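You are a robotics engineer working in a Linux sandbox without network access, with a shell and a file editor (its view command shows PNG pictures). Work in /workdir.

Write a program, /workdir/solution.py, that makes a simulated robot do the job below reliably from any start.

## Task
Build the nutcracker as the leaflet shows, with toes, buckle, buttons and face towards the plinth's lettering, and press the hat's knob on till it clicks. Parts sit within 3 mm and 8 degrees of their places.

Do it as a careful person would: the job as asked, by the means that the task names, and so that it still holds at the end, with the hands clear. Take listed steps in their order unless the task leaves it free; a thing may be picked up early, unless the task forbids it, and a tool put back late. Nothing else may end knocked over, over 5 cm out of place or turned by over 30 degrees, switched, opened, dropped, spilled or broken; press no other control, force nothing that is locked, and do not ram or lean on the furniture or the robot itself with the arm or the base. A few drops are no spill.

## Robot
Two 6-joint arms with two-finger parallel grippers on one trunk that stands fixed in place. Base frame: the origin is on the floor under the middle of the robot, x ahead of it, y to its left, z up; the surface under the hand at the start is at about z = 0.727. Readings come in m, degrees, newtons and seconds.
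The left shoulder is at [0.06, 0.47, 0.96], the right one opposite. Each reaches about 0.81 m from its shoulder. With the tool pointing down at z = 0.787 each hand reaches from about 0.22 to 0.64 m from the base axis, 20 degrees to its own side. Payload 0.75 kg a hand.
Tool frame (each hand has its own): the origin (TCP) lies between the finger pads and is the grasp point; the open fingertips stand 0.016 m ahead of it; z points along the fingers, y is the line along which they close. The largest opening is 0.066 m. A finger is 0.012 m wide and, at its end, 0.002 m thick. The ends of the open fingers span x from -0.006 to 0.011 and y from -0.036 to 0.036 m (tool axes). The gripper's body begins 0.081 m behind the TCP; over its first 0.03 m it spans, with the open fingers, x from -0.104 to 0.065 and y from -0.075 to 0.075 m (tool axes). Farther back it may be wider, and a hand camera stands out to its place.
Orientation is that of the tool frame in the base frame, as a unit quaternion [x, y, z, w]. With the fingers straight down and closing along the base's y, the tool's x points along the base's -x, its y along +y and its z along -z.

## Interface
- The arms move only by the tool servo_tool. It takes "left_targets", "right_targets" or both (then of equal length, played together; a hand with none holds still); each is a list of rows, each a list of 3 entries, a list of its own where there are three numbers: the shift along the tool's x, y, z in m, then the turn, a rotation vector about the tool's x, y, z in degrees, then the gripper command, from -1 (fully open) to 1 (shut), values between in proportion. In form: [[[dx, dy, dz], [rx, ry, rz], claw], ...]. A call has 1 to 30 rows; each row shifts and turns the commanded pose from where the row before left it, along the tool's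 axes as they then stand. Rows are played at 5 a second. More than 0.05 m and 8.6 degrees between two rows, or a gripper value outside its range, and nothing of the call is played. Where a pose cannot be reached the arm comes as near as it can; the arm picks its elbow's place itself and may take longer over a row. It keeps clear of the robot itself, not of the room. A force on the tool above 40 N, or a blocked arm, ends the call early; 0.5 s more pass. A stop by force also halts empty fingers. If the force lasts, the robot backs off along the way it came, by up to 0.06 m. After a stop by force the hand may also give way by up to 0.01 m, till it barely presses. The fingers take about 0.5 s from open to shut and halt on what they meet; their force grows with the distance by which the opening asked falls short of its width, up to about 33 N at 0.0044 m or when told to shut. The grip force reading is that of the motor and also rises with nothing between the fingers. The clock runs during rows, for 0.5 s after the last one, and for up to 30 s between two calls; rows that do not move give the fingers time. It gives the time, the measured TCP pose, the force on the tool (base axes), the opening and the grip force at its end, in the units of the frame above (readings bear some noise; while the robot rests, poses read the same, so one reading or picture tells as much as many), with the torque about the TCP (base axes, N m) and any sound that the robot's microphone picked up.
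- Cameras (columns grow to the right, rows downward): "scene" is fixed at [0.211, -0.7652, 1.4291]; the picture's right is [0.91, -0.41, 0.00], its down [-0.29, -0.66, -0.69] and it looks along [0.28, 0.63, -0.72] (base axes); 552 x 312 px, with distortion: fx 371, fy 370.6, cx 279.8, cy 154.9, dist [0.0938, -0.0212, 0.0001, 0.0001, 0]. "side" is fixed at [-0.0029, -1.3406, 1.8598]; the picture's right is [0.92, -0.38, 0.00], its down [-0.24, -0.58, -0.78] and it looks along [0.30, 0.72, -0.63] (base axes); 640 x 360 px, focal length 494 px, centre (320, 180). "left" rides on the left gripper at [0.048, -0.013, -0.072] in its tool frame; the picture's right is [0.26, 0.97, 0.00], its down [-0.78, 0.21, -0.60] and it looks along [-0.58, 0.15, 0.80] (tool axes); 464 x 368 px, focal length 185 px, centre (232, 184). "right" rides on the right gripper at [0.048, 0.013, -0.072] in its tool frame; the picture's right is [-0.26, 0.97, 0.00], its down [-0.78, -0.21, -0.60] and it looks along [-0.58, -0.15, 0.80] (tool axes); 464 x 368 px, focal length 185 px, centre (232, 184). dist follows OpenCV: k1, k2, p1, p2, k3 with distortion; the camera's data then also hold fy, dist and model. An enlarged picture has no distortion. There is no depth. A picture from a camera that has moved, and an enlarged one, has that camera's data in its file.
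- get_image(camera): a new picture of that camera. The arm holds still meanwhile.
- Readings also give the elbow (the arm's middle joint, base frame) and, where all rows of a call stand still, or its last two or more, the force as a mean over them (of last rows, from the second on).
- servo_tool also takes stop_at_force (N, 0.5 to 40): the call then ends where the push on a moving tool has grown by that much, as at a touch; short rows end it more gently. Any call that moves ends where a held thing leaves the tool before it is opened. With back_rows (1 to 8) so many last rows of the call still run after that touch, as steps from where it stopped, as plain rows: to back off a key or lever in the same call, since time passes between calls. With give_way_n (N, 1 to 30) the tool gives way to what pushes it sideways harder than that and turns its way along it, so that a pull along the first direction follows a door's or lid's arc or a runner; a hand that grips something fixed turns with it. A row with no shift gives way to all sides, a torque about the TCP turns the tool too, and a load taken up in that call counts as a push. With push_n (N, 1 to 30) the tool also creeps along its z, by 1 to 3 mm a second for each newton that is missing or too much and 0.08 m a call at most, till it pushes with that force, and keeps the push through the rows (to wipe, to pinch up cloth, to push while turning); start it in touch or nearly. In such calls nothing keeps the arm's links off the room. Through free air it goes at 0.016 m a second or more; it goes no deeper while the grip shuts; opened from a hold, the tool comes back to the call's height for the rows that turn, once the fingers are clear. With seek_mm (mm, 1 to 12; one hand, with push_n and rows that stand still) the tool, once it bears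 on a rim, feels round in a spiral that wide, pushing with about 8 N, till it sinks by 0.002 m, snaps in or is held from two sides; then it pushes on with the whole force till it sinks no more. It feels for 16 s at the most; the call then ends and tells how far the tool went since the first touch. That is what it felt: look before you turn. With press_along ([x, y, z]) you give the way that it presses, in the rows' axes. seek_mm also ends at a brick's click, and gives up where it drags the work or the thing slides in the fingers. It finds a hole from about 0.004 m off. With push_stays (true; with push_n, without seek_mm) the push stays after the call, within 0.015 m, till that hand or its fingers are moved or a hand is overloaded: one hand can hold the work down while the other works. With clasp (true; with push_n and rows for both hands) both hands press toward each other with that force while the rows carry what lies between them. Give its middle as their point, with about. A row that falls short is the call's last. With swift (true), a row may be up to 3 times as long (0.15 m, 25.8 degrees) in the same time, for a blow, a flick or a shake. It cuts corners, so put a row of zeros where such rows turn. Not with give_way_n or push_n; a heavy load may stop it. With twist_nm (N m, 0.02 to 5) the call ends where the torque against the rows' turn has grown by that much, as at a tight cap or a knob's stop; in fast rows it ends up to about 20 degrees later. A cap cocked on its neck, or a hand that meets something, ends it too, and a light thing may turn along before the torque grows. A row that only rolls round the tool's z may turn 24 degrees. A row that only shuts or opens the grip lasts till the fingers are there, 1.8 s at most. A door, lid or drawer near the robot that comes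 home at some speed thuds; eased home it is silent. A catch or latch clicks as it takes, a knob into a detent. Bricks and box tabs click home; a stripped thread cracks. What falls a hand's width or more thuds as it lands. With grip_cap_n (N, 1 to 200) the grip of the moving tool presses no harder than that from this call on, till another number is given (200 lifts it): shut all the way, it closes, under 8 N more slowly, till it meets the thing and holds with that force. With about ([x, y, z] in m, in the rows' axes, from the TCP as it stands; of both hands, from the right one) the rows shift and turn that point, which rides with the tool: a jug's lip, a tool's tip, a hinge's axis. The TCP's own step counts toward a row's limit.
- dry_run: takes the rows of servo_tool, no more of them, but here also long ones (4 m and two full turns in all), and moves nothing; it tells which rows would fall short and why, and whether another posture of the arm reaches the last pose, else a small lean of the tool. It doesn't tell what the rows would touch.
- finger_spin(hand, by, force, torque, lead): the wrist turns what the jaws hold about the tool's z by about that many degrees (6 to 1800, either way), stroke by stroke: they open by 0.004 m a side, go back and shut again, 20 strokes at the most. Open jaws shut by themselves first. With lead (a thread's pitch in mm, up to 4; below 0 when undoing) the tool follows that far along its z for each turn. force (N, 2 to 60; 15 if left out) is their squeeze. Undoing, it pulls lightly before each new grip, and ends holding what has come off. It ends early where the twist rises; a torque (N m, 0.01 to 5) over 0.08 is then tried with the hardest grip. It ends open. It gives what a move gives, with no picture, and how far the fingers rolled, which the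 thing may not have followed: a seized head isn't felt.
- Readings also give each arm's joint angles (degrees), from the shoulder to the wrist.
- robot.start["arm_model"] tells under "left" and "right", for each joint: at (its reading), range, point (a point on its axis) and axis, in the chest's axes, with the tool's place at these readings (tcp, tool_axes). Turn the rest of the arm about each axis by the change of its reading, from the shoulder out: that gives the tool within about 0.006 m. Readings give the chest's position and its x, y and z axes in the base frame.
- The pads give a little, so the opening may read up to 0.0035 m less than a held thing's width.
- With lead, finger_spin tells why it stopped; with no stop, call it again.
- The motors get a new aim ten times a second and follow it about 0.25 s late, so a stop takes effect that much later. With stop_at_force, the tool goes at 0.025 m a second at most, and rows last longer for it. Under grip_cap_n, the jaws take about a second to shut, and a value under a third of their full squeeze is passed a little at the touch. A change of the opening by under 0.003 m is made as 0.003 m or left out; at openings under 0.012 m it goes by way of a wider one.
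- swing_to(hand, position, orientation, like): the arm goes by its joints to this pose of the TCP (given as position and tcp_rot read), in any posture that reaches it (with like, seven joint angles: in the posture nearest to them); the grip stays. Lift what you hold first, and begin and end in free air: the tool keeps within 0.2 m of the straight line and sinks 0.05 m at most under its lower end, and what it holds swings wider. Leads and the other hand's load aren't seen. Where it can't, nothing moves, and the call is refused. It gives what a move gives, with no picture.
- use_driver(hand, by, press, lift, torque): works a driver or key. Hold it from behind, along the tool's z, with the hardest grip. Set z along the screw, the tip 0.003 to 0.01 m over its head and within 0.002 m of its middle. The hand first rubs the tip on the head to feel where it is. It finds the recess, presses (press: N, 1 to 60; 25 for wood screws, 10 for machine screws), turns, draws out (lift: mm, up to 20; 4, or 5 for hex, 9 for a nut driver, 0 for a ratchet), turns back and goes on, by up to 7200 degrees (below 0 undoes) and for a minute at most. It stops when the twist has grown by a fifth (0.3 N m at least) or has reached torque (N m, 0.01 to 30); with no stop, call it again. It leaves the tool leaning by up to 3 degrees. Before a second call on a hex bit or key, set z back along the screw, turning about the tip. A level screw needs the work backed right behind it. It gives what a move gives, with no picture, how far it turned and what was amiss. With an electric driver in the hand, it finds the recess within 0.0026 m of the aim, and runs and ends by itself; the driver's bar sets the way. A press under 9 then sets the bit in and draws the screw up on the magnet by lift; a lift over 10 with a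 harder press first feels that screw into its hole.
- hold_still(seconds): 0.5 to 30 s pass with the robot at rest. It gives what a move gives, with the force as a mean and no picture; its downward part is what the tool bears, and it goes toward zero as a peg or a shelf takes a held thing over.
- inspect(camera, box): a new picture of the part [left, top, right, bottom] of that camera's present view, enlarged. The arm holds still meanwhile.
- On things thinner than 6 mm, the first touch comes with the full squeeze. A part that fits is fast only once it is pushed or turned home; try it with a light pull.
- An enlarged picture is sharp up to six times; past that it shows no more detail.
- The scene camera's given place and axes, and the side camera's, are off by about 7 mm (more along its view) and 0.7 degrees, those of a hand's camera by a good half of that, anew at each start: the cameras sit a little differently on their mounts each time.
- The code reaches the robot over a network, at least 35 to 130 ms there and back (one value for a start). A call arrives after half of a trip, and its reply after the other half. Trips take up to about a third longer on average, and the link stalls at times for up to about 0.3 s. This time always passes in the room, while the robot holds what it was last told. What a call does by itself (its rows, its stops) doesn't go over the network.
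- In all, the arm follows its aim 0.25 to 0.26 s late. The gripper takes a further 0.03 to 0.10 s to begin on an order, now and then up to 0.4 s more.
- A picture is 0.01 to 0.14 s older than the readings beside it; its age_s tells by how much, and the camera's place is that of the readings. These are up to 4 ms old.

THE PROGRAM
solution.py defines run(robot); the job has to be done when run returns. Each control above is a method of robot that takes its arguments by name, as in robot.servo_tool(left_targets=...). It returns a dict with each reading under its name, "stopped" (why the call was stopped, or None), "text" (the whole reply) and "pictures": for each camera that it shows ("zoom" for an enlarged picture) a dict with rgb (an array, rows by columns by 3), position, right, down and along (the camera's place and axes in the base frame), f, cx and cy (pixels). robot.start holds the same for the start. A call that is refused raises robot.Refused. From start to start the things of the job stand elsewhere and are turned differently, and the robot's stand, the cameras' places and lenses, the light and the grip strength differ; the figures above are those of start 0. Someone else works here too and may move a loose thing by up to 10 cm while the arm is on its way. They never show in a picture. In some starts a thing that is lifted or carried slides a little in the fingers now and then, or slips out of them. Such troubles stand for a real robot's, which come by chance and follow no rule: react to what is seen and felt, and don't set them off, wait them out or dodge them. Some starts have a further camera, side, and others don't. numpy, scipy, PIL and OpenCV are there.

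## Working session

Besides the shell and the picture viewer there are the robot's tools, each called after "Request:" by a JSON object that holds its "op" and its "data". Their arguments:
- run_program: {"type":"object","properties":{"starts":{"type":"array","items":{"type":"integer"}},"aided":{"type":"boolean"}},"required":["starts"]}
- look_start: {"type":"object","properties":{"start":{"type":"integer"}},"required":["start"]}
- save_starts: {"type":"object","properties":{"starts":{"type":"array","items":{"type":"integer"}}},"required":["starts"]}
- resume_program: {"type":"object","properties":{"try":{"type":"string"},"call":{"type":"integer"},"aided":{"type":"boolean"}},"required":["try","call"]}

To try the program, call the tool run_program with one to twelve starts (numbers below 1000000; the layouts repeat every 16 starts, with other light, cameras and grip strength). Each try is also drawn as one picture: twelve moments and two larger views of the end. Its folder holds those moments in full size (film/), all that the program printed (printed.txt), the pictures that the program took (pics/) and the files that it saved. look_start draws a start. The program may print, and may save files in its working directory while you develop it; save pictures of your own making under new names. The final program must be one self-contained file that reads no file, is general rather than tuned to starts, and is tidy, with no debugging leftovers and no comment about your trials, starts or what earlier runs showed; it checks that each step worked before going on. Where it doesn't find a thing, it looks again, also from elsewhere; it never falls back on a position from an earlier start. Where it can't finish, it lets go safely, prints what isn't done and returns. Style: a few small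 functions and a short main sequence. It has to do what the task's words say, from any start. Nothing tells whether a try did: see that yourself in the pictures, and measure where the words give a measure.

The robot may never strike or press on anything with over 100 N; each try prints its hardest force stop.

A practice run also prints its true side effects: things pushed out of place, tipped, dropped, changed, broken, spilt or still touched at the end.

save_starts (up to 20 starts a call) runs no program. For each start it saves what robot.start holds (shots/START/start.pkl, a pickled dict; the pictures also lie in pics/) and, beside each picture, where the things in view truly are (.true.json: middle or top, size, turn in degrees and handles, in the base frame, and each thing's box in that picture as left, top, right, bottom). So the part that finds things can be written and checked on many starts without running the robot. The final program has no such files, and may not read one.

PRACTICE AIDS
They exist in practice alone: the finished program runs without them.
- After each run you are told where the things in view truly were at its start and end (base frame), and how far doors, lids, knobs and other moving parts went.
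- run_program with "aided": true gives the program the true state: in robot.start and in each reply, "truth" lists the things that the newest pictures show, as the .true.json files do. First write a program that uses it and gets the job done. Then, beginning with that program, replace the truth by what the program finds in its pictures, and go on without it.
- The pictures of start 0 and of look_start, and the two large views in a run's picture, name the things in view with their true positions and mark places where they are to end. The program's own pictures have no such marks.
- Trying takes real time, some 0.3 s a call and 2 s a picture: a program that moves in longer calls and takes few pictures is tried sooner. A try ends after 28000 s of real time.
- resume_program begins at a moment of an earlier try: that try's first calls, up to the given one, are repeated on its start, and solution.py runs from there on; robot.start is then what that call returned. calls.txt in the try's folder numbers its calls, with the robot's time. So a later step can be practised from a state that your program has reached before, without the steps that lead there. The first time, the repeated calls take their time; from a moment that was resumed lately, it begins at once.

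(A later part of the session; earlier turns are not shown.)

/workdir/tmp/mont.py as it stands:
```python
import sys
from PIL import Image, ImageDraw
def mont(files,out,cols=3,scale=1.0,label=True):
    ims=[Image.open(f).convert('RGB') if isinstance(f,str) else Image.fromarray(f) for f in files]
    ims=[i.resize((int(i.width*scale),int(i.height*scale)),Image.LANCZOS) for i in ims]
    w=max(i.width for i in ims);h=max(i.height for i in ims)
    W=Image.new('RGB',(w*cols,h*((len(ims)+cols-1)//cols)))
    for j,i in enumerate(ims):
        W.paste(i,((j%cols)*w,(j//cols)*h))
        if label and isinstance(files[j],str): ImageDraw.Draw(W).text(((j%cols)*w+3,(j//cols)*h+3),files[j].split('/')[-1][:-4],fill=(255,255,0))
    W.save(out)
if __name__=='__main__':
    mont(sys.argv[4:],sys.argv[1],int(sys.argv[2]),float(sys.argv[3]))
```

```bash
cd /workdir && ls -la . src tmp | head -100 && cat dev.py
```

```text
.:
total 164
drwxr-xr-x  9 agent agent  4096 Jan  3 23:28 .
drwxr-xr-x 22 root  root   4096 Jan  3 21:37 ..
-rw-r--r--  1 agent agent  2549 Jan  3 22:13 P.pkl
-rw-r--r--  1 agent agent  2447 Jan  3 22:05 P_old.pkl
drwxr-xr-x  2 agent agent  4096 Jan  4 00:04 __pycache__
-rw-r--r--  1 agent agent  4281 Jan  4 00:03 dev.py
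-rw-r--r--  1 agent agent  2391 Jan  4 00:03 exp1.py
-rw-r--r--  1 agent agent  2153 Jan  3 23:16 exp2.py
-rw-r--r--  1 agent agent  1283 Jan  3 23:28 exp3.py
-rw-r--r--  1 agent agent  3558 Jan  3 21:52 gather.py
-rw-r--r--  1 agent agent  1933 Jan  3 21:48 kin.py
drwxr-xr-x  2 agent agent  4096 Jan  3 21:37 pics
-rw-r--r--  1 agent agent  4997 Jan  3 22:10 pm.py
-rwxr-xr-x  1 agent agent    85 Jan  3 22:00 py
drwxr-xr-x 35 agent agent  4096 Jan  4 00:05 runs
drwxr-xr-x 34 agent agent  4096 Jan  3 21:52 shots
-rw-r--r--  1 agent agent  1073 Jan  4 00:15 simworld.py
-rw-r--r--  1 agent agent    63 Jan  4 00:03 solution.py
drwxr-xr-x  2 agent agent  4096 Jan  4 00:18 src
drwxr-xr-x  3 agent agent  4096 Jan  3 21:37 start0
drwxr-xr-x  3 agent agent  4096 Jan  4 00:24 tmp
-rw-r--r--  1 agent agent 65692 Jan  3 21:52 truth.pkl

src:
total 72
drwxr-xr-x 2 agent agent  4096 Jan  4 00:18 .
drwxr-xr-x 9 agent agent  4096 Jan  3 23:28 ..
-rw-r--r-- 1 agent agent  6792 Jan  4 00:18 a_geometry.py
-rw-r--r-- 1 agent agent  3908 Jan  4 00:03 b_parts.py
-rw-r--r-- 1 agent agent 10273 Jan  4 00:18 c_vision.py
-rw-r--r-- 1 agent agent 11160 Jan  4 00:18 d_arm.py
-rw-r--r-- 1 agent agent  5982 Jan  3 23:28 e_planning.py
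-rw-r--r-- 1 agent agent  4593 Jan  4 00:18 f_bench.py
-rw-r--r-- 1 agent agent  3625 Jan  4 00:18 g_calibration.py
-rw-r--r-- 1 agent agent  5231 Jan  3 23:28 i_handling.py

tmp:
total 1275488
drwxr-xr-x 3 agent agent     4096 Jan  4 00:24 .
drwxr-xr-x 9 agent agent     4096 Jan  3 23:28 ..
drwxr-xr-x 2 agent agent     4096 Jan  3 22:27 __pycache__
-rw-r--r-- 1 agent agent  1387263 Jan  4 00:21 a.png
-rw-r--r-- 1 agent agent   268592 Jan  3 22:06 arm.pkl
-rw-r--r-- 1 agent agent   862407 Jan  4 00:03 b.png
-rw-r--r-- 1 agent agent    46220 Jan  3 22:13 ba.pkl
-rw-r--r-- 1 agent agent     3251 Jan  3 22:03 ba.py
-rw-r--r-- 1 agent agent     2439 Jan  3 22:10 ba2.py
-rw-r--r-- 1 agent agent  2022781 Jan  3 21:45 c.png
-rw-r--r-- 1 agent agent     1149 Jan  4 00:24 c1.py
-rw-r--r-- 1 agent agent      398 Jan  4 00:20 c2.py
-rw-r--r-- 1 agent agent     1320 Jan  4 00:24 c3.py
-rw-r--r-- 1 agent agent     1673 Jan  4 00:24 c4.py
-rw-r--r-- 1 agent agent 79408442 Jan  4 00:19 cal0.pkl
-rw-r--r-- 1 agent agent 79404975 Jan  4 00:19 cal1.pkl
-rw-r--r-- 1 agent agent 81448250 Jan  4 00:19 cal18.pkl
-rw-r--r-- 1 agent agent 81439294 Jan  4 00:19 cal19.pkl
-rw-r--r-- 1 agent agent 81446747 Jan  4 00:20 cal22.pkl
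-rw-r--r-- 1 agent agent 81437841 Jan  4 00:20 cal23.pkl
-rw-r--r-- 1 agent agent 81439291 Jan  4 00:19 cal24.pkl
-rw-r--r-- 1 agent agent 81449232 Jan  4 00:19 cal25.pkl
-rw-r--r-- 1 agent agent 81448750 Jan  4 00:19 cal26.pkl
-rw-r--r-- 1 agent agent 81447749 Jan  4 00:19 cal27.pkl
-rw-r--r-- 1 agent agent 81449241 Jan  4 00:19 cal28.pkl
-rw-r--r-- 1 agent agent 81449712 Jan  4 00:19 cal29.pkl
-rw-r--r-- 1 agent agent 81446261 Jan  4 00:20 cal30.pkl
-rw-r--r-- 1 agent agent 81439338 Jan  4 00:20 cal31.pkl
-rw-r--r-- 1 agent agent 81455998 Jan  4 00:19 cal4.pkl
-rw-r--r-- 1 agent agent 79409429 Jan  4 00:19 cal5.pkl
-rw-r--r-- 1 agent agent     2173 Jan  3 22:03 fing.py
-rw-r--r-- 1 agent agent   129476 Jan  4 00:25 fixes.pkl
-rw-r--r-- 1 agent agent      588 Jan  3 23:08 k1.py
-rw-r--r-- 1 agent agent      447 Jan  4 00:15 l1.py
-rw-r--r-- 1 agent agent      734 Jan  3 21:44 mont.py
-rw-r--r-- 1 agent agent     1135 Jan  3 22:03 mounts.pkl
-rw-r--r-- 1 agent agent      744 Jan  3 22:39 o1.txt
-rw-r--r-- 1 agent agent      772 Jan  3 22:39 o2.txt
-rw-r--r-- 1 agent agent      946 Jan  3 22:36 p1.py
-rw-r--r-- 1 agent agent      422 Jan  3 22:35 p2.py
-rw-r--r-- 1 agent agent     1270 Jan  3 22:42 s1.py
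-rw-r--r-- 1 agent agent  2089133 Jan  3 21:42 sc0.png
-rw-r--r-- 1 agent agent  2040189 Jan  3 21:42 sc1.png
-rw-r--r-- 1 agent agent      231 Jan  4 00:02 short.py
-rw-r--r-- 1 agent agent      626 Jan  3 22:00 t1.py
-rw-r--r-- 1 agent agent      216 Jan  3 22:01 t2.py
-rw-r--r-- 1 agent agent      866 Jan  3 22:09 t3.py
-rw-r--r-- 1 agent agent      905 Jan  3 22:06 t4.py
-rw-r--r-- 1 agent agent     2248 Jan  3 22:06 t5.py
-rw-r--r-- 1 agent agent     2043 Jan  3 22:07 t6.py
-rw-r--r-- 1 agent agent     1298 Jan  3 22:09 t7.py
-rw-r--r-- 1 agent agent      846 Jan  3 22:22 t8.py
-rw-r--r-- 1 agent agent      395 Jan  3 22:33 t9.py
-rw-r--r-- 1 agent agent      737 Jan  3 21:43 tr.py
-rw-r--r-- 1 agent agent    11589 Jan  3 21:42 truths.txt
-rw-r--r-- 1 agent agent      232 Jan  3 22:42 v1.py
-rw-r--r-- 1 agent agent      139 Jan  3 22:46 v2.py
-rw-r--r-- 1 agent agent      735 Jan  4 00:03 v3.py
-rw-r--r-- 1 agent agent      536 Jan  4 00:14 v4.py
import pickle,sys,glob,time,os
os.environ['OPENBLAS_NUM_THREADS']='1'
sys.path.insert(0,'/workdir/tmp')
from mont import mont
import kin
for f in sorted(glob.glob('/workdir/src/[a-y]_*.py')): exec(compile(open(f).read(),f,'exec'))
def draw(view,outlines=None,scale=1,bodies=None,scene=None):
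    im=cv2.resize(view.rgb,None,fx=scale,fy=scale,interpolation=cv2.INTER_CUBIC)
    if outlines is None: outlines=outlines_of([view],bodies,scene or bodies,0.0005)
    for o in outlines:
        if o.view is view:
            px=view.project(apply(o.body.pose,o.points))[0]; w=o.match(1.0)[1]
            for p,k in zip(px,w):
                cv2.circle(im,tuple((((p+.5)*scale-.5)*16).astype(int).tolist()),10,(0,255,0) if k>0.3 else (255,0,255),-1,cv2.LINE_AA,4)
    return im
def tpose(t):
    return pose(Z*t['yaw']*DEG,[*t['centre'][:2],t['foot_top_z'][0]])
from scipy.spatial import cKDTree
def psolve(outlines,priors,widths,makers,params,psig=3.0,free=None):
    """makers: {body: fn(params)->Shape}"""
    names=[k for k in params if free is None or k in free]
    cache={}
    def dshape(fn):
        if fn not in cache:
            class Spy(dict):
                used=set()
                def __getitem__(s,k): s.used.add(k); return dict.__getitem__(s,k)
            sp=Spy(params); sp.used=set(); S=fn(sp); d={}
            for k in names:
                if k in sp.used:
                    S2=fn({**params,k:params[k]+0.003}); dist,j=cKDTree(np.c_[S2.points,1e-3*(S2.left+S2.right)]).query(np.c_[S.points,1e-3*(S.left+S.right)])
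                    d[k]=(S2.points[j]-S.points)/0.003*(dist<2e-5)[:,None]
            cache[fn]=d
        return cache[fn]
    slot={b:np.arange(6*i,6*i+6) for i,b in enumerate(priors)}; n0=6*len(slot); N=n0+len(names); tot=np.zeros(len(names))
    for width in widths:
        H=np.zeros((N,N));g=np.zeros(N)
        for b,(T,W) in priors.items(): H[np.ix_(slot[b],slot[b])]=W; g[slot[b]]=W@offset(b.pose,T)
        H[n0:,n0:]=np.eye(len(names))/psig**2; g[n0:]=-tot/psig**2
        for o in outlines:
            px=max(0.8,width*o.scale); miss,w,world,slope=o.match(px); J=[];I=[]
            for b,sg in ((o.body,1),(o.view.eye,-1)):
                if b in slot: J.append(sg*np.c_[slope,np.cross(world-b.pose[:3,3],slope)]); I+=list(slot[b])
            if o.body in makers:
                for k,d in dshape(makers[o.body]).items(): J.append(((slope@o.body.pose[:3,:3])*d[o.index]).sum(1)[:,None]); I.append(n0+names.index(k))
            if not J: continue
            J=np.hstack(J); A=J.T*w/px**2; H[np.ix_(I,I)]+=A@J; g[I]+=A@miss
        st=np.linalg.solve(H,g); tot+=st[n0:]
        for b in priors: b.pose=moved(b.pose,st[slot[b]])
        for o in outlines:
            if o.body in makers:
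                for k,d in dshape(makers[o.body]).items(): o.points=o.points+d[o.index]*st[n0+names.index(k)]
    for k,t in zip(names,tot): params[k]+=t
    S={fn:fn(params) for fn in set(makers.values())}
    for b,fn in makers.items(): b.shape=S[fn]
    return dict(zip(names,np.sqrt(np.diag(inv(H))[n0:])))
HOOK={}
def trace(what,*a):
    if what in HOOK: return HOOK[what](*a)
    print(what,*[round(float(x),3) if isinstance(x,(float,np.floating)) else x for x in a],flush=True)
def style(name,cost,arm,grasp,home): s=int(grasp[1]); return f'{name}:{"LR"[arm]}{s//6*10 if s<96 else "END"}{"f"*(s//3%2)}{["","s","X"][s%3]}({cost:.1f})'
HOOK['plan']=lambda *a:print('plan',style(*a),'home' if a[-1] else 'rest',flush=True)
NOBS=[0]
def fmt(v,n=1): return '['+' '.join(f'{x:.{n}f}' for x in v)+']'
def _observe(views,scene,bodies,before):
    NOBS[0]+=1; outlines=outlines_of(views,bodies,scene,0.0005)
    print(f'obs{NOBS[0]}',*[f'{b.name}:{support(outlines,b):.2f} {fmt(kin.diff(T,b.pose))}' for T,b in zip(before,bodies)],flush=True)
    mont([draw(v,outlines) for v in views],f'obs{NOBS[0]:03d}.jpg',2 if len(views)>1 else 1,1)
HOOK['observe']=_observe
LAG=[]
def _reading(a):
    LAG.append((a.side,a.aim.copy(),a.joints-a.offsets,a.reading['time'],a.read('wrist_force'),a.held is not None))
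    t=a.reading.get('heard')
    if t: print('SOUND',repr(t),flush=True)
HOOK['reading']=_reading
def _step(what,a,place): print(' ',what,fmt(kin.diff(place,a.held.pose)),'F',fmt(a.read('wrist_force'),0),flush=True)
HOOK['step']=_step
```

```bash
cd /workdir && cat src/a_geometry.py src/b_parts.py
```

```text
import collections
import copy
import functools
import itertools

import cv2
import numpy as np
from scipy.optimize import least_squares
from scipy.sparse.csgraph import dijkstra
from scipy.spatial import ConvexHull
from scipy.spatial.transform import Rotation

MM, DEG = 0.001, np.pi / 180
X, Y, Z = np.eye(3)
norm, inv = np.linalg.norm, np.linalg.inv


# ---------------------------------------------------------------- poses

def pose(turn=(0, 0, 0), at=(0, 0, 0)):
    """A 4x4 pose from a rotation (vector or matrix) and a position."""
    T, turn = np.eye(4), np.asarray(turn, float)
    T[:3, :3] = turn if turn.ndim == 2 else cv2.Rodrigues(turn)[0]
    T[:3, 3] = at
    return T


def spin(axis, angles):
    """The poses that turn about an axis by each of the angles."""
    K, angles = np.pad(np.cross(np.eye(3), axis), (0, 1)), np.asarray(angles, float)[..., None, None]
    return np.eye(4) + np.sin(angles) * K + (1 - np.cos(angles)) * (K @ K)


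def apply(T, points):
    return np.asarray(points) @ T[:3, :3].T + T[:3, 3]


def unit(v):
    return v / (norm(v, axis=-1, keepdims=True) + 1e-12)


def moved(T, step):
    """T shifted by step[:3] and turned about its own origin by step[3:]."""
    return pose(pose(step[3:])[:3, :3] @ T[:3, :3], T[:3, 3] + step[:3])


def raised(T, height):
    return pose(at=height * Z) @ T


def offset(A, B):
    """The step that moves pose A to pose B."""
    turn = Rotation.from_matrix(B[..., :3, :3] @ np.swapaxes(A[..., :3, :3], -1, -2))
    return np.concatenate([B[..., :3, 3] - A[..., :3, 3], turn.as_rotvec()], -1)


def spread(*sigmas):
    """The weight matrix of a pose that is known to so many mm (3 values) and degrees (3 values)."""
    return np.diag((np.repeat(sigmas, 6 // len(sigmas)) * np.repeat([MM, DEG], 3)) ** -2.0)


# ---------------------------------------------------------------- shapes

PAINTS = dict(none=(150, 130, 110), table=(185, 140, 95), grey=(120, 122, 128), green=(50, 115, 65),
              black=(35, 35, 37), gold=(185, 140, 45), white=(215, 212, 205), red=(170, 35, 35),
              wood=(215, 170, 120), blue=(45, 80, 160), skin=(205, 140, 105), hole=(55, 42, 32))
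PAINT = {name: i for i, name in enumerate(PAINTS)}


def lathe(*profile, at=(0, 0), oval=1.0, arc=(0, 360)):
    """Corner points of a round solid from (radius, height) pairs; arc is in degrees from the front (-y)."""
    count = int(np.ceil((arc[1] - arc[0]) / (9 if max(profile)[0] > 9 else 18)))
    angles = np.linspace(*arc, count + 1) * DEG
    return [(at[0] + r * np.sin(a), at[1] - oval * r * np.cos(a), z) for r, z in profile for a in angles]


def block(xs, ys, zs):
    return list(itertools.product(xs, ys, zs))


class Shape:
    """A union of convex, painted solids (given in mm), with points along their edges."""

    def __init__(self, spacing, *solids):
        self.solids, self.corners, edges = [], [], []
        for paint, points in solids:
            hull = ConvexHull(np.array(points) * MM)
            box = np.r_[np.c_[np.eye(3), -hull.max_bound], np.c_[-np.eye(3), hull.min_bound]]
            self.solids.append((PAINT[paint], np.unique(np.r_[hull.equations, box].round(7), axis=0)))
            self.corners.append(hull.points)
            edges += self.edge_points(hull, spacing * MM)
        self.points, self.tangents, self.left, self.right = np.reshape(edges, (-1, 4, 3)).transpose(1, 0, 2)
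        self.sharp = (self.left * self.right).sum(1) < np.cos(25 * DEG)
        self.corners = np.vstack(self.corners)
        self.half = np.ptp(self.corners, axis=0) / 2
        self.middle = self.corners.min(0) + self.half
        self.radius = norm(self.corners - self.middle, axis=1).max()
        spaced = np.unique(self.points // (12 * MM), axis=0, return_index=True)[1]
        self.balls = np.c_[self.points[spaced], np.full(len(spaced), 2 * MM)]

    @staticmethod
    def edge_points(hull, spacing):
        for face, (corners, neighbours) in enumerate(zip(hull.simplices, hull.neighbors)):
            for k, other in enumerate(neighbours):
                left, right = hull.equations[[face, other], :3]
                if other > face and left @ right < 0.99999:
                    a, b = hull.points[np.delete(corners, k)]
                    count = int(norm(b - a) / spacing + 0.8)
                    for i in range(count):
                        yield a + (b - a) * (i + 0.5) / count, unit(b - a), left, right


class Body:
    """A shape at a pose; a camera is a body without a shape."""

    def __init__(self, shape, T, name=''):
        self.shape, self.pose, self.name = shape, T, name

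    @property
    def middle(self):
        return apply(self.pose, self.shape.middle)

    @property
    def corners(self):
        return apply(self.pose, self.shape.corners)


def cast(bodies, origin, rays):
    """For each ray: 1 / depth, paint and index of the body that it meets first."""
    near, paint, which = np.zeros(len(rays)), np.zeros(len(rays), int), np.full(len(rays), -1)
    directions = unit(rays)
    for index, body in enumerate(bodies):
        to = body.middle - origin
        reach = to @ to - body.shape.radius ** 2
        chosen = np.flatnonzero(directions @ to > (np.sqrt(reach) if reach > 0 else -np.inf))
        if not len(chosen):
            continue
        start = np.r_[(origin - body.pose[:3, 3]) @ body.pose[:3, :3], 1]
        local = (rays[chosen] @ body.pose[:3, :3]).T.astype(np.float32)
        for colour, planes in body.shape.solids:
            height = planes @ start + 1e-12
            if height.max() > 0:
                scaled = (planes[:, :3] / -height[:, None]).astype(np.float32)
                enter, leave = (scaled[height > 0] @ local).min(0), (scaled[height < 0] @ local).max(0)
                hit = (enter > leave) & (enter > near[chosen])
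                near[chosen[hit]], paint[chosen[hit]], which[chosen[hit]] = enter[hit], colour, index
    return near, paint, which


def clearance(balls, bodies, enough=30 * MM):
    """How far each set of balls (..., ball, [x, y, z, radius]) stays from the bodies, up to enough."""
    flat = balls.reshape(-1, 4).astype(np.float32)
    gaps = np.full(len(flat), enough)
    for body in bodies:
        to_local = inv(body.pose @ pose(at=body.shape.middle)).astype(np.float32)
        local = to_local[:3, :3] @ flat[:, :3].T + to_local[:3, 3:]
        near = np.flatnonzero((np.abs(local) - body.shape.half[:, None]).max(0) < flat[:, 3] + gaps)
        points = np.vstack([local[:, near] + body.shape.middle[:, None], np.ones(len(near))]).astype(np.float32)
        for _, planes in body.shape.solids if len(near) else []:
            gaps[near] = np.minimum(gaps[near], (planes.astype(np.float32) @ points).max(0) - flat[near, 3])
    return gaps.reshape(balls.shape[:-1]).min(-1)


# ---------------------------------------------------------------- the kit (mm; every front faces -y)

def disc(paint, radius, low, high, **more):
    return paint, lathe((radius, low), (radius, high), **more)


def peg(radius, low, high, at=(0, 0)):
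    return 'wood', lathe((radius, low), (radius, high - 1.2), (radius - 1, high), at=at)


def slab(paint, xs, ys, zs, spacing=1000):
    return Shape(spacing, (paint, block(xs, ys, zs)))


SIDES = (-1, 1)
BOARD = slab('grey', (-330, 330), (-150, 150), (-12, 0), 5)
PLINTH = Shape(2, ('green', block((-85, 85), (-59.9, 59.9), (0, 29.7))), disc('wood', 17.1, 20, 29.72, at=(55, -25)),
               *[peg(3, 29.7, 125, (14 * s, 10)) for s in SIDES])
SHAPES = dict(
    boot=Shape(1, disc('black', 11.8, 0, 37), disc('gold', 12.5, 36, 41.8), disc('hole', 3.1, -0.02, 41.82),
               ('black', [p for y in (0, -18.8) for p in lathe((8, 0), (8, 9), (7.7, 10.3), (7.1, 11.2), (6.2, 11.8),
                                                               (5, 12.1), at=(0, y))])),
    leg=Shape(1, ('white', lathe((10.8, 0), (11.6, 0.9), (11.6, 39), (10.8, 39.9))), disc('hole', 3.1, -0.02, 39.92)),
    skirt=Shape(1, ('red', lathe((29, 0), (29, 23.4), (25, 24.1), oval=0.72)), disc('black', 29.1, 14.5, 23.4, oval=0.72),
                ('gold', block((-6, 6), (-22.3, -15), (14.2, 22.7))), ('wood', block((-9.9, 9.9), (-5.9, 5.9), (24.1, 34.5)))),
    chest=Shape(1, disc('red', 25.8, 0, 47, oval=0.77), peg(5, 54.7, 67),
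                ('red', block((-52, 52), (-6.4, 6.4), (47, 54.7)) + block((-45.6, 45.6), (-12.8, 12.8), (47, 54.7))),
                *[disc('gold', 26.5, z - 0.8, z + 0.8, oval=0.77, arc=(-28, 28)) for z in (10, 23, 36)],
                *[disc('wood', 8.7, 48, 54.72, at=(39 * s, 0)) for s in SIDES],
                *[disc('none', 7.7, 46.98, 54.74, at=(39 * s, 0)) for s in SIDES]),
    arm=Shape(1, disc('white', 7.4, 0, 11.7), disc('gold', 7.4, 11.7, 16.6), disc('red', 7.4, 16.6, 62),
              ('gold', lathe((11, 62), (11, 74), (7, 78)))),
    head=Shape(1, disc('white', 21, 0.6, 40.6), disc('wood', 20.7, 0, 41.2), peg(5, 41.2, 51.7), disc('hole', 5.2, -0.04, 5),
               disc('skin', 21.1, 8.5, 40.6, arc=(-63, 63)),
               ('skin', [(x, -z, y + 23.3) for x, y, z in lathe((3, 20), (1.7, 27.4))]),
               *[disc('black', 21.2, 16.3, 19.6, arc=sorted((5 * s, 32 * s))) for s in SIDES],
               *[disc('blue', 21.2, 28.3, 32.3, arc=sorted((18.5 * s, 28.5 * s))) for s in SIDES]),
    hat=Shape(1, ('black', lathe((22, 1), (22, 38.7), (20.1, 40.8))), disc('black', 23.9, 0, 3.4),
              disc('gold', 22.2, 6.9, 12.1), disc('wood', 20.1, 30, 40.82), peg(3, 40.8, 48.8)),
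    knob=Shape(0.8, ('gold', lathe((7, 0), (7.9, 1), (7.9, 13.5), (6.5, 17), (2, 23))), disc('hole', 3.4, -0.02, 5)),
    drum=Shape(1, disc('gold', 16, 0, 3.7), disc('blue', 15.7, 2, 33), disc('gold', 16, 30.7, 34.9),
               disc('white', 16, 34.9, 35)))

# Where each kind is gripped: the height on its axis, and its half widths there along x and y.
WAISTS = dict(boot=(32, 11.8, 11.8), leg=(28, 11.6, 11.6), skirt=(18, 29, 21.5), chest=(34, 25.8, 20), arm=(71, 11, 11),
              head=(28, 21, 21), hat=(26, 22, 22), knob=(10, 8, 8), drum=(26, 16, 16))
KEYED = ('boot', 'skirt', 'chest', 'head')

# The leaflet's steps: the part, what it goes on, its seat there, and how far it slides down to that seat.
STEPS = [('boot', 'plinth', (-14, 10, 30), 95), ('boot', 'plinth', (14, 10, 30), 95),
         ('leg', 'plinth', (-14, 10, 72), 53), ('leg', 'plinth', (14, 10, 72), 53),
         ('skirt', 'plinth', (0, 10, 112), 13), ('chest', 'skirt', (0, 0, 25), 10),
         ('arm', 'chest', (-39, 0, -7), 62), ('arm', 'chest', (39, 0, -7), 62),
         ('head', 'chest', (0, 0, 55), 12), ('hat', 'head', (0, 0, 42), 10), ('knob', 'hat', (0, 0, 41), 8),
         ('drum', 'plinth', (55, -25, 20), 10)]
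```

```bash
cd /workdir && cat src/c_vision.py src/d_arm.py
```

```text
# ---------------------------------------------------------------- measuring poses in pictures

TONES = np.array([[0.3, 0.5, 0.2], [1.0, -1.0, 0.0], [0.4, 0.4, -0.8]], np.float32)


def tones(rgb):
    """Lightness, redness and yellowness on a log scale, on which shade changes little but the first."""
    return np.log(np.asarray(rgb, np.float32) + 40) @ TONES.T


PAINT_TONES = tones(list(PAINTS.values()))


def sample(image, pixels):
    pixels = np.clip(pixels, -9, 9999).astype(np.float32)
    return cv2.remap(image, pixels, None, cv2.INTER_LINEAR, None, cv2.BORDER_REPLICATE).astype(np.float32)


def camera_pose(picture):
    axes = np.c_[picture['right'], picture['down'], picture['along']]
    return pose(Rotation.from_matrix(axes).as_matrix(), picture['position'])


class View:
    """A picture, with the camera (eye) that took it."""

    def __init__(self, picture, eye):
        self.rgb, self.eye, self.f = picture['rgb'], eye, picture['f']
        self.centre = np.array([picture['cx'], picture['cy']]) - 0.5
        self.size = np.array(self.rgb.shape[1::-1])
        self.smooth = cv2.GaussianBlur(np.asarray(self.rgb, np.uint8), (0, 0), 0.7)

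    def through(self, eye):
        """This view with another eye."""
        view = copy.copy(self)
        view.eye = eye
        return view

    @functools.lru_cache(40)
    def blurred(self, pixels):
        return tones(cv2.GaussianBlur(self.smooth, (0, 0), pixels / 2))

    def project(self, points):
        local = (points - self.eye.pose[:3, 3]) @ self.eye.pose[:3, :3]
        depth = np.maximum(local[..., 2:], 1e-4)
        return self.f * local[..., :2] / depth + self.centre, depth[..., 0]

    def rays(self, pixels):
        return np.c_[(pixels - self.centre) / self.f, np.ones(len(pixels))] @ self.eye.pose[:3, :3].T

    def cast(self, bodies, pixels):
        return cast(bodies + getattr(self.eye, 'blockers', []), self.eye.pose[:3, 3], self.rays(pixels))

    def shows(self, points, margin=4):
        pixels = self.project(points)[0]
        return ((pixels > margin) & (pixels < self.size - margin)).all(-1)


class Outline:
    """The edges of a body that a view should show, and the steps in colour found across each of them."""

    def __init__(self, view, body, scene):
        self.view, self.body, shape = view, body, body.shape
        sight = apply(inv(body.pose), view.eye.pose[:3, 3]) - shape.points
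        left, right = (shape.left * sight).sum(1) > 0, (shape.right * sight).sum(1) > 0
        pixels, depth = view.project(apply(body.pose, shape.points))
        inside = ((pixels > 3) & (pixels < view.size - 4)).all(1)
        index = np.flatnonzero(inside & ((left != right) | (shape.sharp & left)))
        index = index[np.unique((pixels[index] // 2) @ [1, 1000], return_index=True)[1]]
        pixels, depth = pixels[index], depth[index]
        along = unit(view.project(apply(body.pose, shape.points[index] + 1e-4 * shape.tangents[index]))[0] - pixels)
        across = along[:, ::-1] * [1, -1]
        sides = view.cast(scene, np.vstack([pixels - 0.4 * across, pixels + 0.4 * across]))
        near, paint, _ = (side.reshape(2, -1) for side in sides)
        seen = near.min(0) * (depth * (1 - 1 / view.f) - 0.1 * MM) < 1
        self.index, self.along, self.across, self.paint = index[seen], along[seen], across[seen], paint[:, seen]
        self.points, self.scale = shape.points[self.index], view.f / np.median(depth) if len(depth) else 0

    def search(self, reach):
        """Rate every place within reach (pixels) across each edge point as the place of that edge."""
        self.start = self.view.project(apply(self.body.pose, self.points))[0]
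        steps = np.arange(-reach - 2, reach + 3)
        line = self.start[:, None] + steps[:, None] * self.across[:, None]
        colours = sum(sample(self.view.smooth, line + k * self.along[:, None]) for k in (-1.2, 0, 1.2)) / 3
        strength = norm(colours[:, 2:] - colours[:, :-2], axis=2)
        before, here, after = strength[:, :-2], strength[:, 1:-1], strength[:, 2:]
        self.places = steps[2:-2] + np.clip(0.5 * (after - before) / (np.abs(2 * here - before - after) + 1e-6), -1, 1)
        tone = tones(colours)
        self.merit = ((here >= before) & (here > after)) * self.rate(tone[:, 4:] - tone[:, :-4])

    def rate(self, change):
        """How well steps in tone across the edge points suit the paints on their two sides, from 0 to 1."""
        wanted = PAINT_TONES[self.paint[1]] - PAINT_TONES[self.paint[0]]
        wanted[:, 0] *= np.where(np.abs(wanted[:, 0]) > 0.6, 0.6, 0.1)
        agreement = (change * wanted[:, None]).sum(2) / (norm(wanted, axis=1)[:, None] ** 2 + 0.01)
        trust = np.clip(norm(wanted, axis=1)[:, None] / 0.2, 0, 0.9) * (self.paint > 0).all(0)[:, None]
        contrast = norm(change, axis=2) ** 2
        return contrast / (contrast + 0.08 ** 2) * (1 - trust + trust * np.clip(3 * agreement, 0, 1))

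    def score(self, world, blur):
        """How well the edges suit the picture, blurred by that length, at each of many placings (point, placing)."""
        step, pixels = max(1, round(blur * self.scale)), self.view.project(world)[0]
        sides = [sample(self.view.blurred(step), pixels + k * step * self.across[:, None]) for k in (-1, 1)]
        return self.rate(0.4 * (sides[1] - sides[0])).sum(0)

    def match(self, width):
        """For each point at the present poses: how many pixels off its best edge lies, and how good that is."""
        pixels = self.view.project(apply(self.body.pose, self.points))[0]
        misses = self.places - ((pixels - self.start) * self.across).sum(1)[:, None]
        rating = self.merit * np.exp(-0.5 * (misses / width) ** 2)
        best = np.arange(len(pixels)), rating.argmax(1)
        return misses[best], rating[best]

    def slopes(self):
        """How the points move across their edges with a step of the body, and with one of the eye."""
        T, eye, world = self.body.pose, self.view.eye.pose, apply(self.body.pose, self.points)
        pixels, depth = self.view.project(world)
        shift = np.c_[self.view.f * self.across, -((pixels - self.view.centre) * self.across).sum(1)] / depth[:, None]
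        shift = shift @ eye[:3, :3].T
        turn = np.cross(world - T[:3, 3], shift)
        rounded = np.abs(turn @ T[:3, 2]) < 0.17 * norm(self.points[:, :2], axis=1) * norm(shift, axis=1)
        turn -= np.outer(turn @ T[:3, 2] * rounded, T[:3, 2])
        return np.c_[shift, turn], -np.c_[shift, np.cross(world - eye[:3, 3], shift)]

    def information(self):
        """The weight matrix that these edges promise for the body's pose."""
        slopes = self.slopes()[0]
        return (slopes.T * np.where(self.paint[0] == self.paint[1], 1, 5)) @ slopes


def solve(outlines, priors, widths):
    """Move the bodies and eyes in priors ({body: (pose, weight matrix)}) till the outlines fit; gives the covariance."""
    slot = {body: slice(6 * i, 6 * i + 6) for i, body in enumerate(priors)}
    for width in widths:
        H, g = np.zeros((6 * len(slot),) * 2), np.zeros(6 * len(slot))
        for body, (T, weight) in priors.items():
            H[slot[body], slot[body]], g[slot[body]] = weight, weight @ offset(body.pose, T)
        for outline in outlines:
            pixels = max(0.8, width * outline.scale)
            miss, weight = outline.match(pixels)
            J = np.zeros((len(miss), len(g)))
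            for body, slopes in zip((outline.body, outline.view.eye), outline.slopes()):
                if body in slot:
                    J[:, slot[body]] = slopes
            weighted = J.T * weight / pixels ** 2
            H, g = H + weighted @ J, g + weighted @ miss
        step = np.linalg.solve(H, g)
        for body in priors:
            body.pose = moved(body.pose, step[slot[body]])
    return inv(H)


def outlines_of(views, bodies, scene, reach):
    outlines = [Outline(view, body, scene) for view in views for body in bodies]
    outlines = [outline for outline in outlines if len(outline.points) > 3]
    for outline in outlines if reach else []:
        outline.search(int(np.clip(2 * reach * outline.scale, 3, 60)))
    return outlines


def grid(reach, step, axes=(X, Y, Z)):
    """Shifts along the axes, one step apart, out to reach."""
    line = np.arange(-round(reach / step), round(reach / step) + 1) * step
    shifts = np.array(list(itertools.product(line, repeat=len(axes)))) @ np.array(axes)
    return shifts[norm(shifts, axis=1) < 1.05 * reach]


def sweep(views, bodies, scene, shifts, blur):
    """Of the given shifts of the bodies, the one that suits the views best, and its score."""
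    total, count = np.zeros(len(shifts)), 10
    for outline in outlines_of(views, bodies, scene, 0):
        total += outline.score(apply(outline.body.pose, outline.points)[:, None] + shifts, blur)
        count += len(outline.points)
    return shifts[(total - norm(shifts, axis=1)).argmax()], total.max() / count


def fit(views, bodies, scene, priors, reach):
    """Fit the bodies' edges to the views, from poses that are off by up to about reach."""
    while True:
        outlines = outlines_of(views, bodies, scene, reach)
        covariance = solve(outlines, priors, reach * np.geomspace(1, 0.25, 6))
        if reach < 0.6 * MM:
            return outlines, covariance
        reach /= 3


def support(outlines, body):
    """The share of a body's edges that the pictures bear out."""
    weights = [outline.match(1.0)[1] for outline in outlines if outline.body is body]
    return sum(w.sum() for w in weights) / (sum(len(w) for w in weights) + 10)


def search(views, body, scene, poses, shifts, blur, weight, keep=3):
    """Fit a body to the views from the most promising of several poses, each swept over the shifts; gives its support."""
    swept, fitted = [], []
    for body.pose in poses:
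        shift, score = sweep(views, [body], scene, shifts, blur)
        swept.append((score, pose(at=shift) @ body.pose))
    for _, body.pose in sorted(swept, key=lambda found: -found[0])[:keep]:
        outlines, _ = fit(views, [body], scene, {body: (body.pose, weight)}, 2 * blur)
        fitted.append((support(outlines, body), body.pose))
    best, body.pose = max(fitted, key=lambda found: found[0])
    return best


# ---------------------------------------------------------------- the arms

UPPER_ARM, FOREARM, HAND = np.array([0.05955, 0, 0.3]), 0.3, 0.1997
LOW, HIGH = np.array([[-60, -100, 24, -168, 8, -168], [150, 69.3, 172, 168, 122, 168]]) * DEG
STIFFNESS = np.array([43, 265, 227, 78, 37, 10])  # N m / rad
OPEN = 66 * MM


def rod(first, last):
    """Balls ([x, y, z, radius], given in mm) from first to last, close enough to form a rod."""
    first, span, shares = np.array(first), np.subtract(last, first), [0]
    while shares[-1] < 1:
        shares.append(shares[-1] + max(3, first[3] + span[3] * shares[-1]) / norm(span[:3]))
    return (first + np.outer(np.minimum(shares, 1), span)) * MM


def finger(side):
    wedge = block((-1.35, 8.65), (0, 1.5), (16,)) + block((-21.15, 19.15), (5.6, 26), (-38,))
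    window = [(x, (16 - z) * 0.1037 + y, z) for x, z in ((2.35, -1.6), (-10.75, -37.5), (9.25, -37.5)) for y in (-0.02, 1)]
    return Shape(1.5, *[('black', np.array(points) * [1, side, 1]) for points in (wedge, window)])


def knuckle(side):
    points = [(x + 17.6, z, y - 51.5) for x, y, z in lathe((12, 5), (12, 27))[::3]]
    points += block((-20.4, 20.6), (4, 25), (-37,)) + block((-29.4,), (5, 27), (-55, -75))
    return Shape(1000, ('black', np.array(points) * [1, side, 1]))


JAWS = [(side, piece(side)) for piece in (finger, knuckle) for side in SIDES]
PALM = Shape(1000, *[('black', block(*size)) for size in (((-32, 36), (-75, 75), (-103, -77)),
                                                          ((-112, -60), (-24, 24), (-135, -90)),
                                                          ((-70, 25), (-35, 35), (-220, -100)))])
SLEEVE = slab('black', (0, 300), (-35, 35), (-35, 35))
FINGER_BALLS = np.vstack([rod((3.7 + 4.2 * k, 0.9, 15.2, 0.9), (10.5 * k - 1, 15.8, -38, 10.4)) for k in (-1, 0, 1)]
                         + [rod((-18, 16, z, 12), (18, 16, z, 12)) for z in (-52, -70)])
PALM_BALLS = np.vstack([rod((x, -60, -89, 21), (x, 60, -89, 21)) for x in (-16, 20)]
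                       + [rod((53, -13, -85, 20), (53, 13, -85, 20)), rod((-30, 0, -110, 33), (-88, 0, -112, 33)),
                          rod((-20, 0, -140, 55), (-20, 0, -195, 55))])
SLEEVE_BALLS = rod((0, 0, 0, 45), (270, 0, 0, 45))


def jaws(tool, width):
    return [Body(shape, tool @ pose(at=side * Y * width / 2)) for side, shape in JAWS]


def carried(T, balls):
    """The balls (..., ball, 4) of a frame at the poses T (..., 4, 4)."""
    centres = balls[..., :3] @ np.swapaxes(T[..., :3, :3], -1, -2) + T[..., None, :3, 3]
    return np.concatenate([centres, np.broadcast_to(balls[..., 3:], centres[..., :1].shape)], -1)


def finger_balls(opening):
    balls = FINGER_BALLS + np.asarray(opening)[..., None, None] * [0, 0.5, 0, 0]
    return np.concatenate([balls, balls * [1, -1, 1, 1]], -2)


class Trouble(Exception):
    """A step did not go as planned."""


class Arm:
    """One arm with its camera. Its joints are the motors' readings plus offsets that calibrate() finds."""

    def __init__(self, robot, side):
        self.robot, self.side, self.reading = robot, side, robot.start
        self.sign = 1 if side == 'left' else -1
        self.shoulder = np.array([0.06, 0.47 * self.sign, 0.96])
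        self.aim = np.delete(robot.start['arm_model'][side]['at'], 2) * DEG
        self.lags = np.array([[-0.12, -1.3, -0.3, -0.25, -0.45, -0.3], [0.12, 0.3, 0.6, 0.25, 0.05, 0.3]]) * DEG
        self.offsets, self.way, self.opening = np.zeros(6), np.ones(6, int), OPEN
        self.mount = self.given_mount = inv(self.pose) @ camera_pose(robot.start['pictures'][side])
        self.likely_mount = self.mount, spread(4, 0.4)
        self.lens, self.held, self.in_hand = View(robot.start['pictures'][side], None), None, None

    def links(self, joints):
        """Poses of the forearm and the tool at the joint angles (..., 6)."""
        q, up, ahead = np.moveaxis(joints, -1, 0), -self.sign * Z, -self.sign * X
        elbow = pose(at=self.shoulder) @ spin(up, q[0]) @ spin(Y, q[1]) @ pose(at=UPPER_ARM) @ spin(Y, q[2] - np.pi / 2)
        wrist = elbow @ pose(at=FOREARM * X) @ spin(ahead, q[3]) @ spin(Y, q[4]) @ spin(ahead, q[5])
        return elbow, wrist @ pose(Y * np.pi / 2, HAND * X)

    def forward(self, joints):
        return self.links(joints)[1]

    def inverse(self, T):
        """Joint angles for tool poses (..., 4, 4); out of reach, the elbow comes out straight."""
        x, y, z = np.moveaxis(T[..., :3, 3] - HAND * T[..., :3, 2] - self.shoulder, -1, 0)
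        upper, crook, out = norm(UPPER_ARM), np.arctan2(UPPER_ARM[0], UPPER_ARM[2]), np.hypot(x, y)
        bend = np.arccos(np.clip((out ** 2 + z ** 2 - upper ** 2 - FOREARM ** 2) / (2 * upper * FOREARM), -1, 1))
        lean = np.arctan2(out, z) - np.arctan2(FOREARM * np.sin(bend), upper + FOREARM * np.cos(bend))
        M = spin(Y, np.pi / 2 - lean - bend) @ spin(Z, -np.arctan2(y, x)) @ T @ spin(Y, -np.pi / 2)
        return np.stack([-self.sign * np.arctan2(y, x), lean - crook, bend + crook,
                         -self.sign * np.arctan2(M[..., 1, 0], -M[..., 2, 0]), np.arccos(np.clip(M[..., 0, 0], -1, 1)),
                         -self.sign * np.arctan2(M[..., 0, 1], M[..., 0, 2])], -1)

    def read(self, name):
        return np.array(self.reading[f'{self.side}_{name}'])

    @property
    def joints(self):
        return self.inverse(pose(Rotation.from_quat(self.read('tcp_rot')).as_matrix(), self.read('position'))) + self.offsets

    @property
    def pose(self):
        return self.forward(self.joints)

    def balls(self, joints, opening):
        """Balls that enclose the forearm, the hand and its load at the joint angles (..., 6)."""
        forearm, tool = self.links(joints)
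        balls = [carried(tool, finger_balls(opening)), carried(tool, PALM_BALLS), carried(forearm, SLEEVE_BALLS)]
        if self.held:
            balls.append(carried(tool @ self.in_hand, self.held.shape.balls))
        return np.concatenate(balls, -2)

    def bodies(self):
        """The fingers, the hand and the forearm as they stand."""
        forearm, tool = self.links(self.joints)
        return jaws(tool, self.read('grip_width')) + [Body(PALM, tool), Body(SLEEVE, forearm)]

    def play(self, aims, **options):
        """Command the motors through a list of joint angles, a row each."""
        poses = self.forward(np.vstack([self.aim, aims]))
        claw = 1.0 if self.held else float(np.clip(1 - 2 * self.opening / OPEN, -1, 1))
        rows = [[step[:3, 3].tolist(), Rotation.from_matrix(step[:3, :3]).as_rotvec(degrees=True).tolist(), claw]
                for step in inv(poses[:-1]) @ poses[1:]]
        self.reading = self.robot.servo_tool(**{f'{self.side}_targets': rows}, **options)
        self.aim = np.array(aims[-1])
        trace('reading', self)  #DEV
        if self.held:
            self.held.pose = self.pose @ self.in_hand
        if self.reading['stopped']:
            self.aim = self.joints - self.offsets
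            raise Trouble(f'the {self.side} arm was stopped: {self.reading["stopped"]}')

    def glide(self, aim, pace=1.0, rest=2):
        """Ease the motors to an aim."""
        poses = self.forward(np.linspace(self.aim, aim, 9))
        steps = offset(poses[:-1], poses[1:]) * 8 * np.pi / 2
        count = int(max(norm(steps[:, :3], axis=1).max() / 0.045, norm(steps[:, 3:], axis=1).max() / (8 * DEG),
                        np.abs(aim - self.aim).max() / (7 * DEG)) / pace) + 1
        if count + rest > 30:
            self.glide((self.aim + aim) / 2, pace, 0)
            return self.glide(aim, pace, rest)
        share = (1 - np.cos(np.pi * np.minimum(np.arange(1, count + rest + 1) / count, 1))) / 2
        self.play(self.aim + share[:, None] * (aim - self.aim))

    def move(self, joints, pace=1.0, rest=1, learning=0.6):
        """Go to joint angles, aiming past them by the lag that each joint has shown in that direction."""
        self.way = np.where(np.abs(joints - self.joints) > 0.03 * DEG, joints > self.joints, self.way)
        each = self.way, np.arange(6)
        self.glide(joints - self.offsets + self.lags[each], pace, rest)
        self.lags[each] += learning * np.clip(joints - self.joints, -DEG, DEG)

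    def slide(self, goal, step=15 * MM):
        """Go straight to a tool pose, correcting the course after every step."""
        start = self.pose
        span = offset(start, goal)
        count = int(max(norm(span[:3]), 0.1 * norm(span[3:])) / step) + 1
        for k in range(1, count + 1):
            self.move(self.inverse(moved(start, span * k / count)), pace=0.3)

    def settle(self, goal, tolerance, tries=8):
        """Correct the tool's position till it is within tolerance of the goal, or twice that in height."""
        for _ in range(tries):
            if norm(offset(self.pose, goal)[:3] * [1, 1, 0.5]) < tolerance:
                return
            self.move(self.inverse(goal), pace=0.3)

    def press(self, goal, force, stir=0.0):
        """Push down from a tool pose with a force, circling out to stir, in the way that the soft joints give."""
        joints = self.inverse(goal)
        jacobian = offset(goal, self.forward(joints + 1e-4 * np.eye(6)))[:, :3] / 1e-4
        by_force = jacobian / STIFFNESS[:, None]
        by_shift = by_force @ inv(jacobian.T @ by_force)
        down = self.lags[(self.inverse(raised(goal, -MM)) > joints).astype(int), np.arange(6)]
        aim = joints - self.offsets + down - force * by_force[:, 2]
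        self.glide(aim, 0.3, 1)
        if stir:
            circles = spin(Z, np.arange(20))[:, :3, 0] * np.interp(np.arange(20), (0, 6, 13, 19), (0, 1, 1, 0))[:, None]
            self.play(aim + stir * circles @ by_shift.T)

    def grip(self, opening):
        self.opening = min(opening, OPEN)
        self.play([self.aim] * 3)


class Shot(Body):
    """An arm's camera where it stands now, with its whole picture."""

    def __init__(self, arm, in_the_way=()):
        picture = arm.robot.get_image(camera=arm.side)['pictures'][arm.side]
        self.arm, self.in_the_way, self.width = arm, list(in_the_way), arm.read('grip_width')
        self.motors = arm.inverse(camera_pose(picture) @ inv(arm.given_mount))
        super().__init__(None, self.expected)
        self.whole = View(picture, self)

    @property
    def expected(self):
        """The camera's pose by the arm's joints."""
        return self.arm.forward(self.motors + self.arm.offsets) @ self.arm.mount

    @property
    def blockers(self):
        return jaws(self.pose @ inv(self.arm.mount), self.width) + self.in_the_way

    def enlarge(self, box):
        return View(self.arm.robot.inspect(camera=self.arm.side, box=np.round(box, 2).tolist())['pictures']['zoom'], self)

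    def close_up(self, points, margin=6):
        """An enlarged view of the points."""
        size, pixels = self.whole.size, np.clip(self.whole.project(points)[0], 0, self.whole.size)
        half = size / 2 * np.clip(((np.ptp(pixels, axis=0) + 2 * margin) / size).max(), 1 / 6, 1)
        middle = np.clip((pixels.min(0) + pixels.max(0)) / 2, half, size - half)
        return self.enlarge(np.r_[middle - half, middle + half])
```

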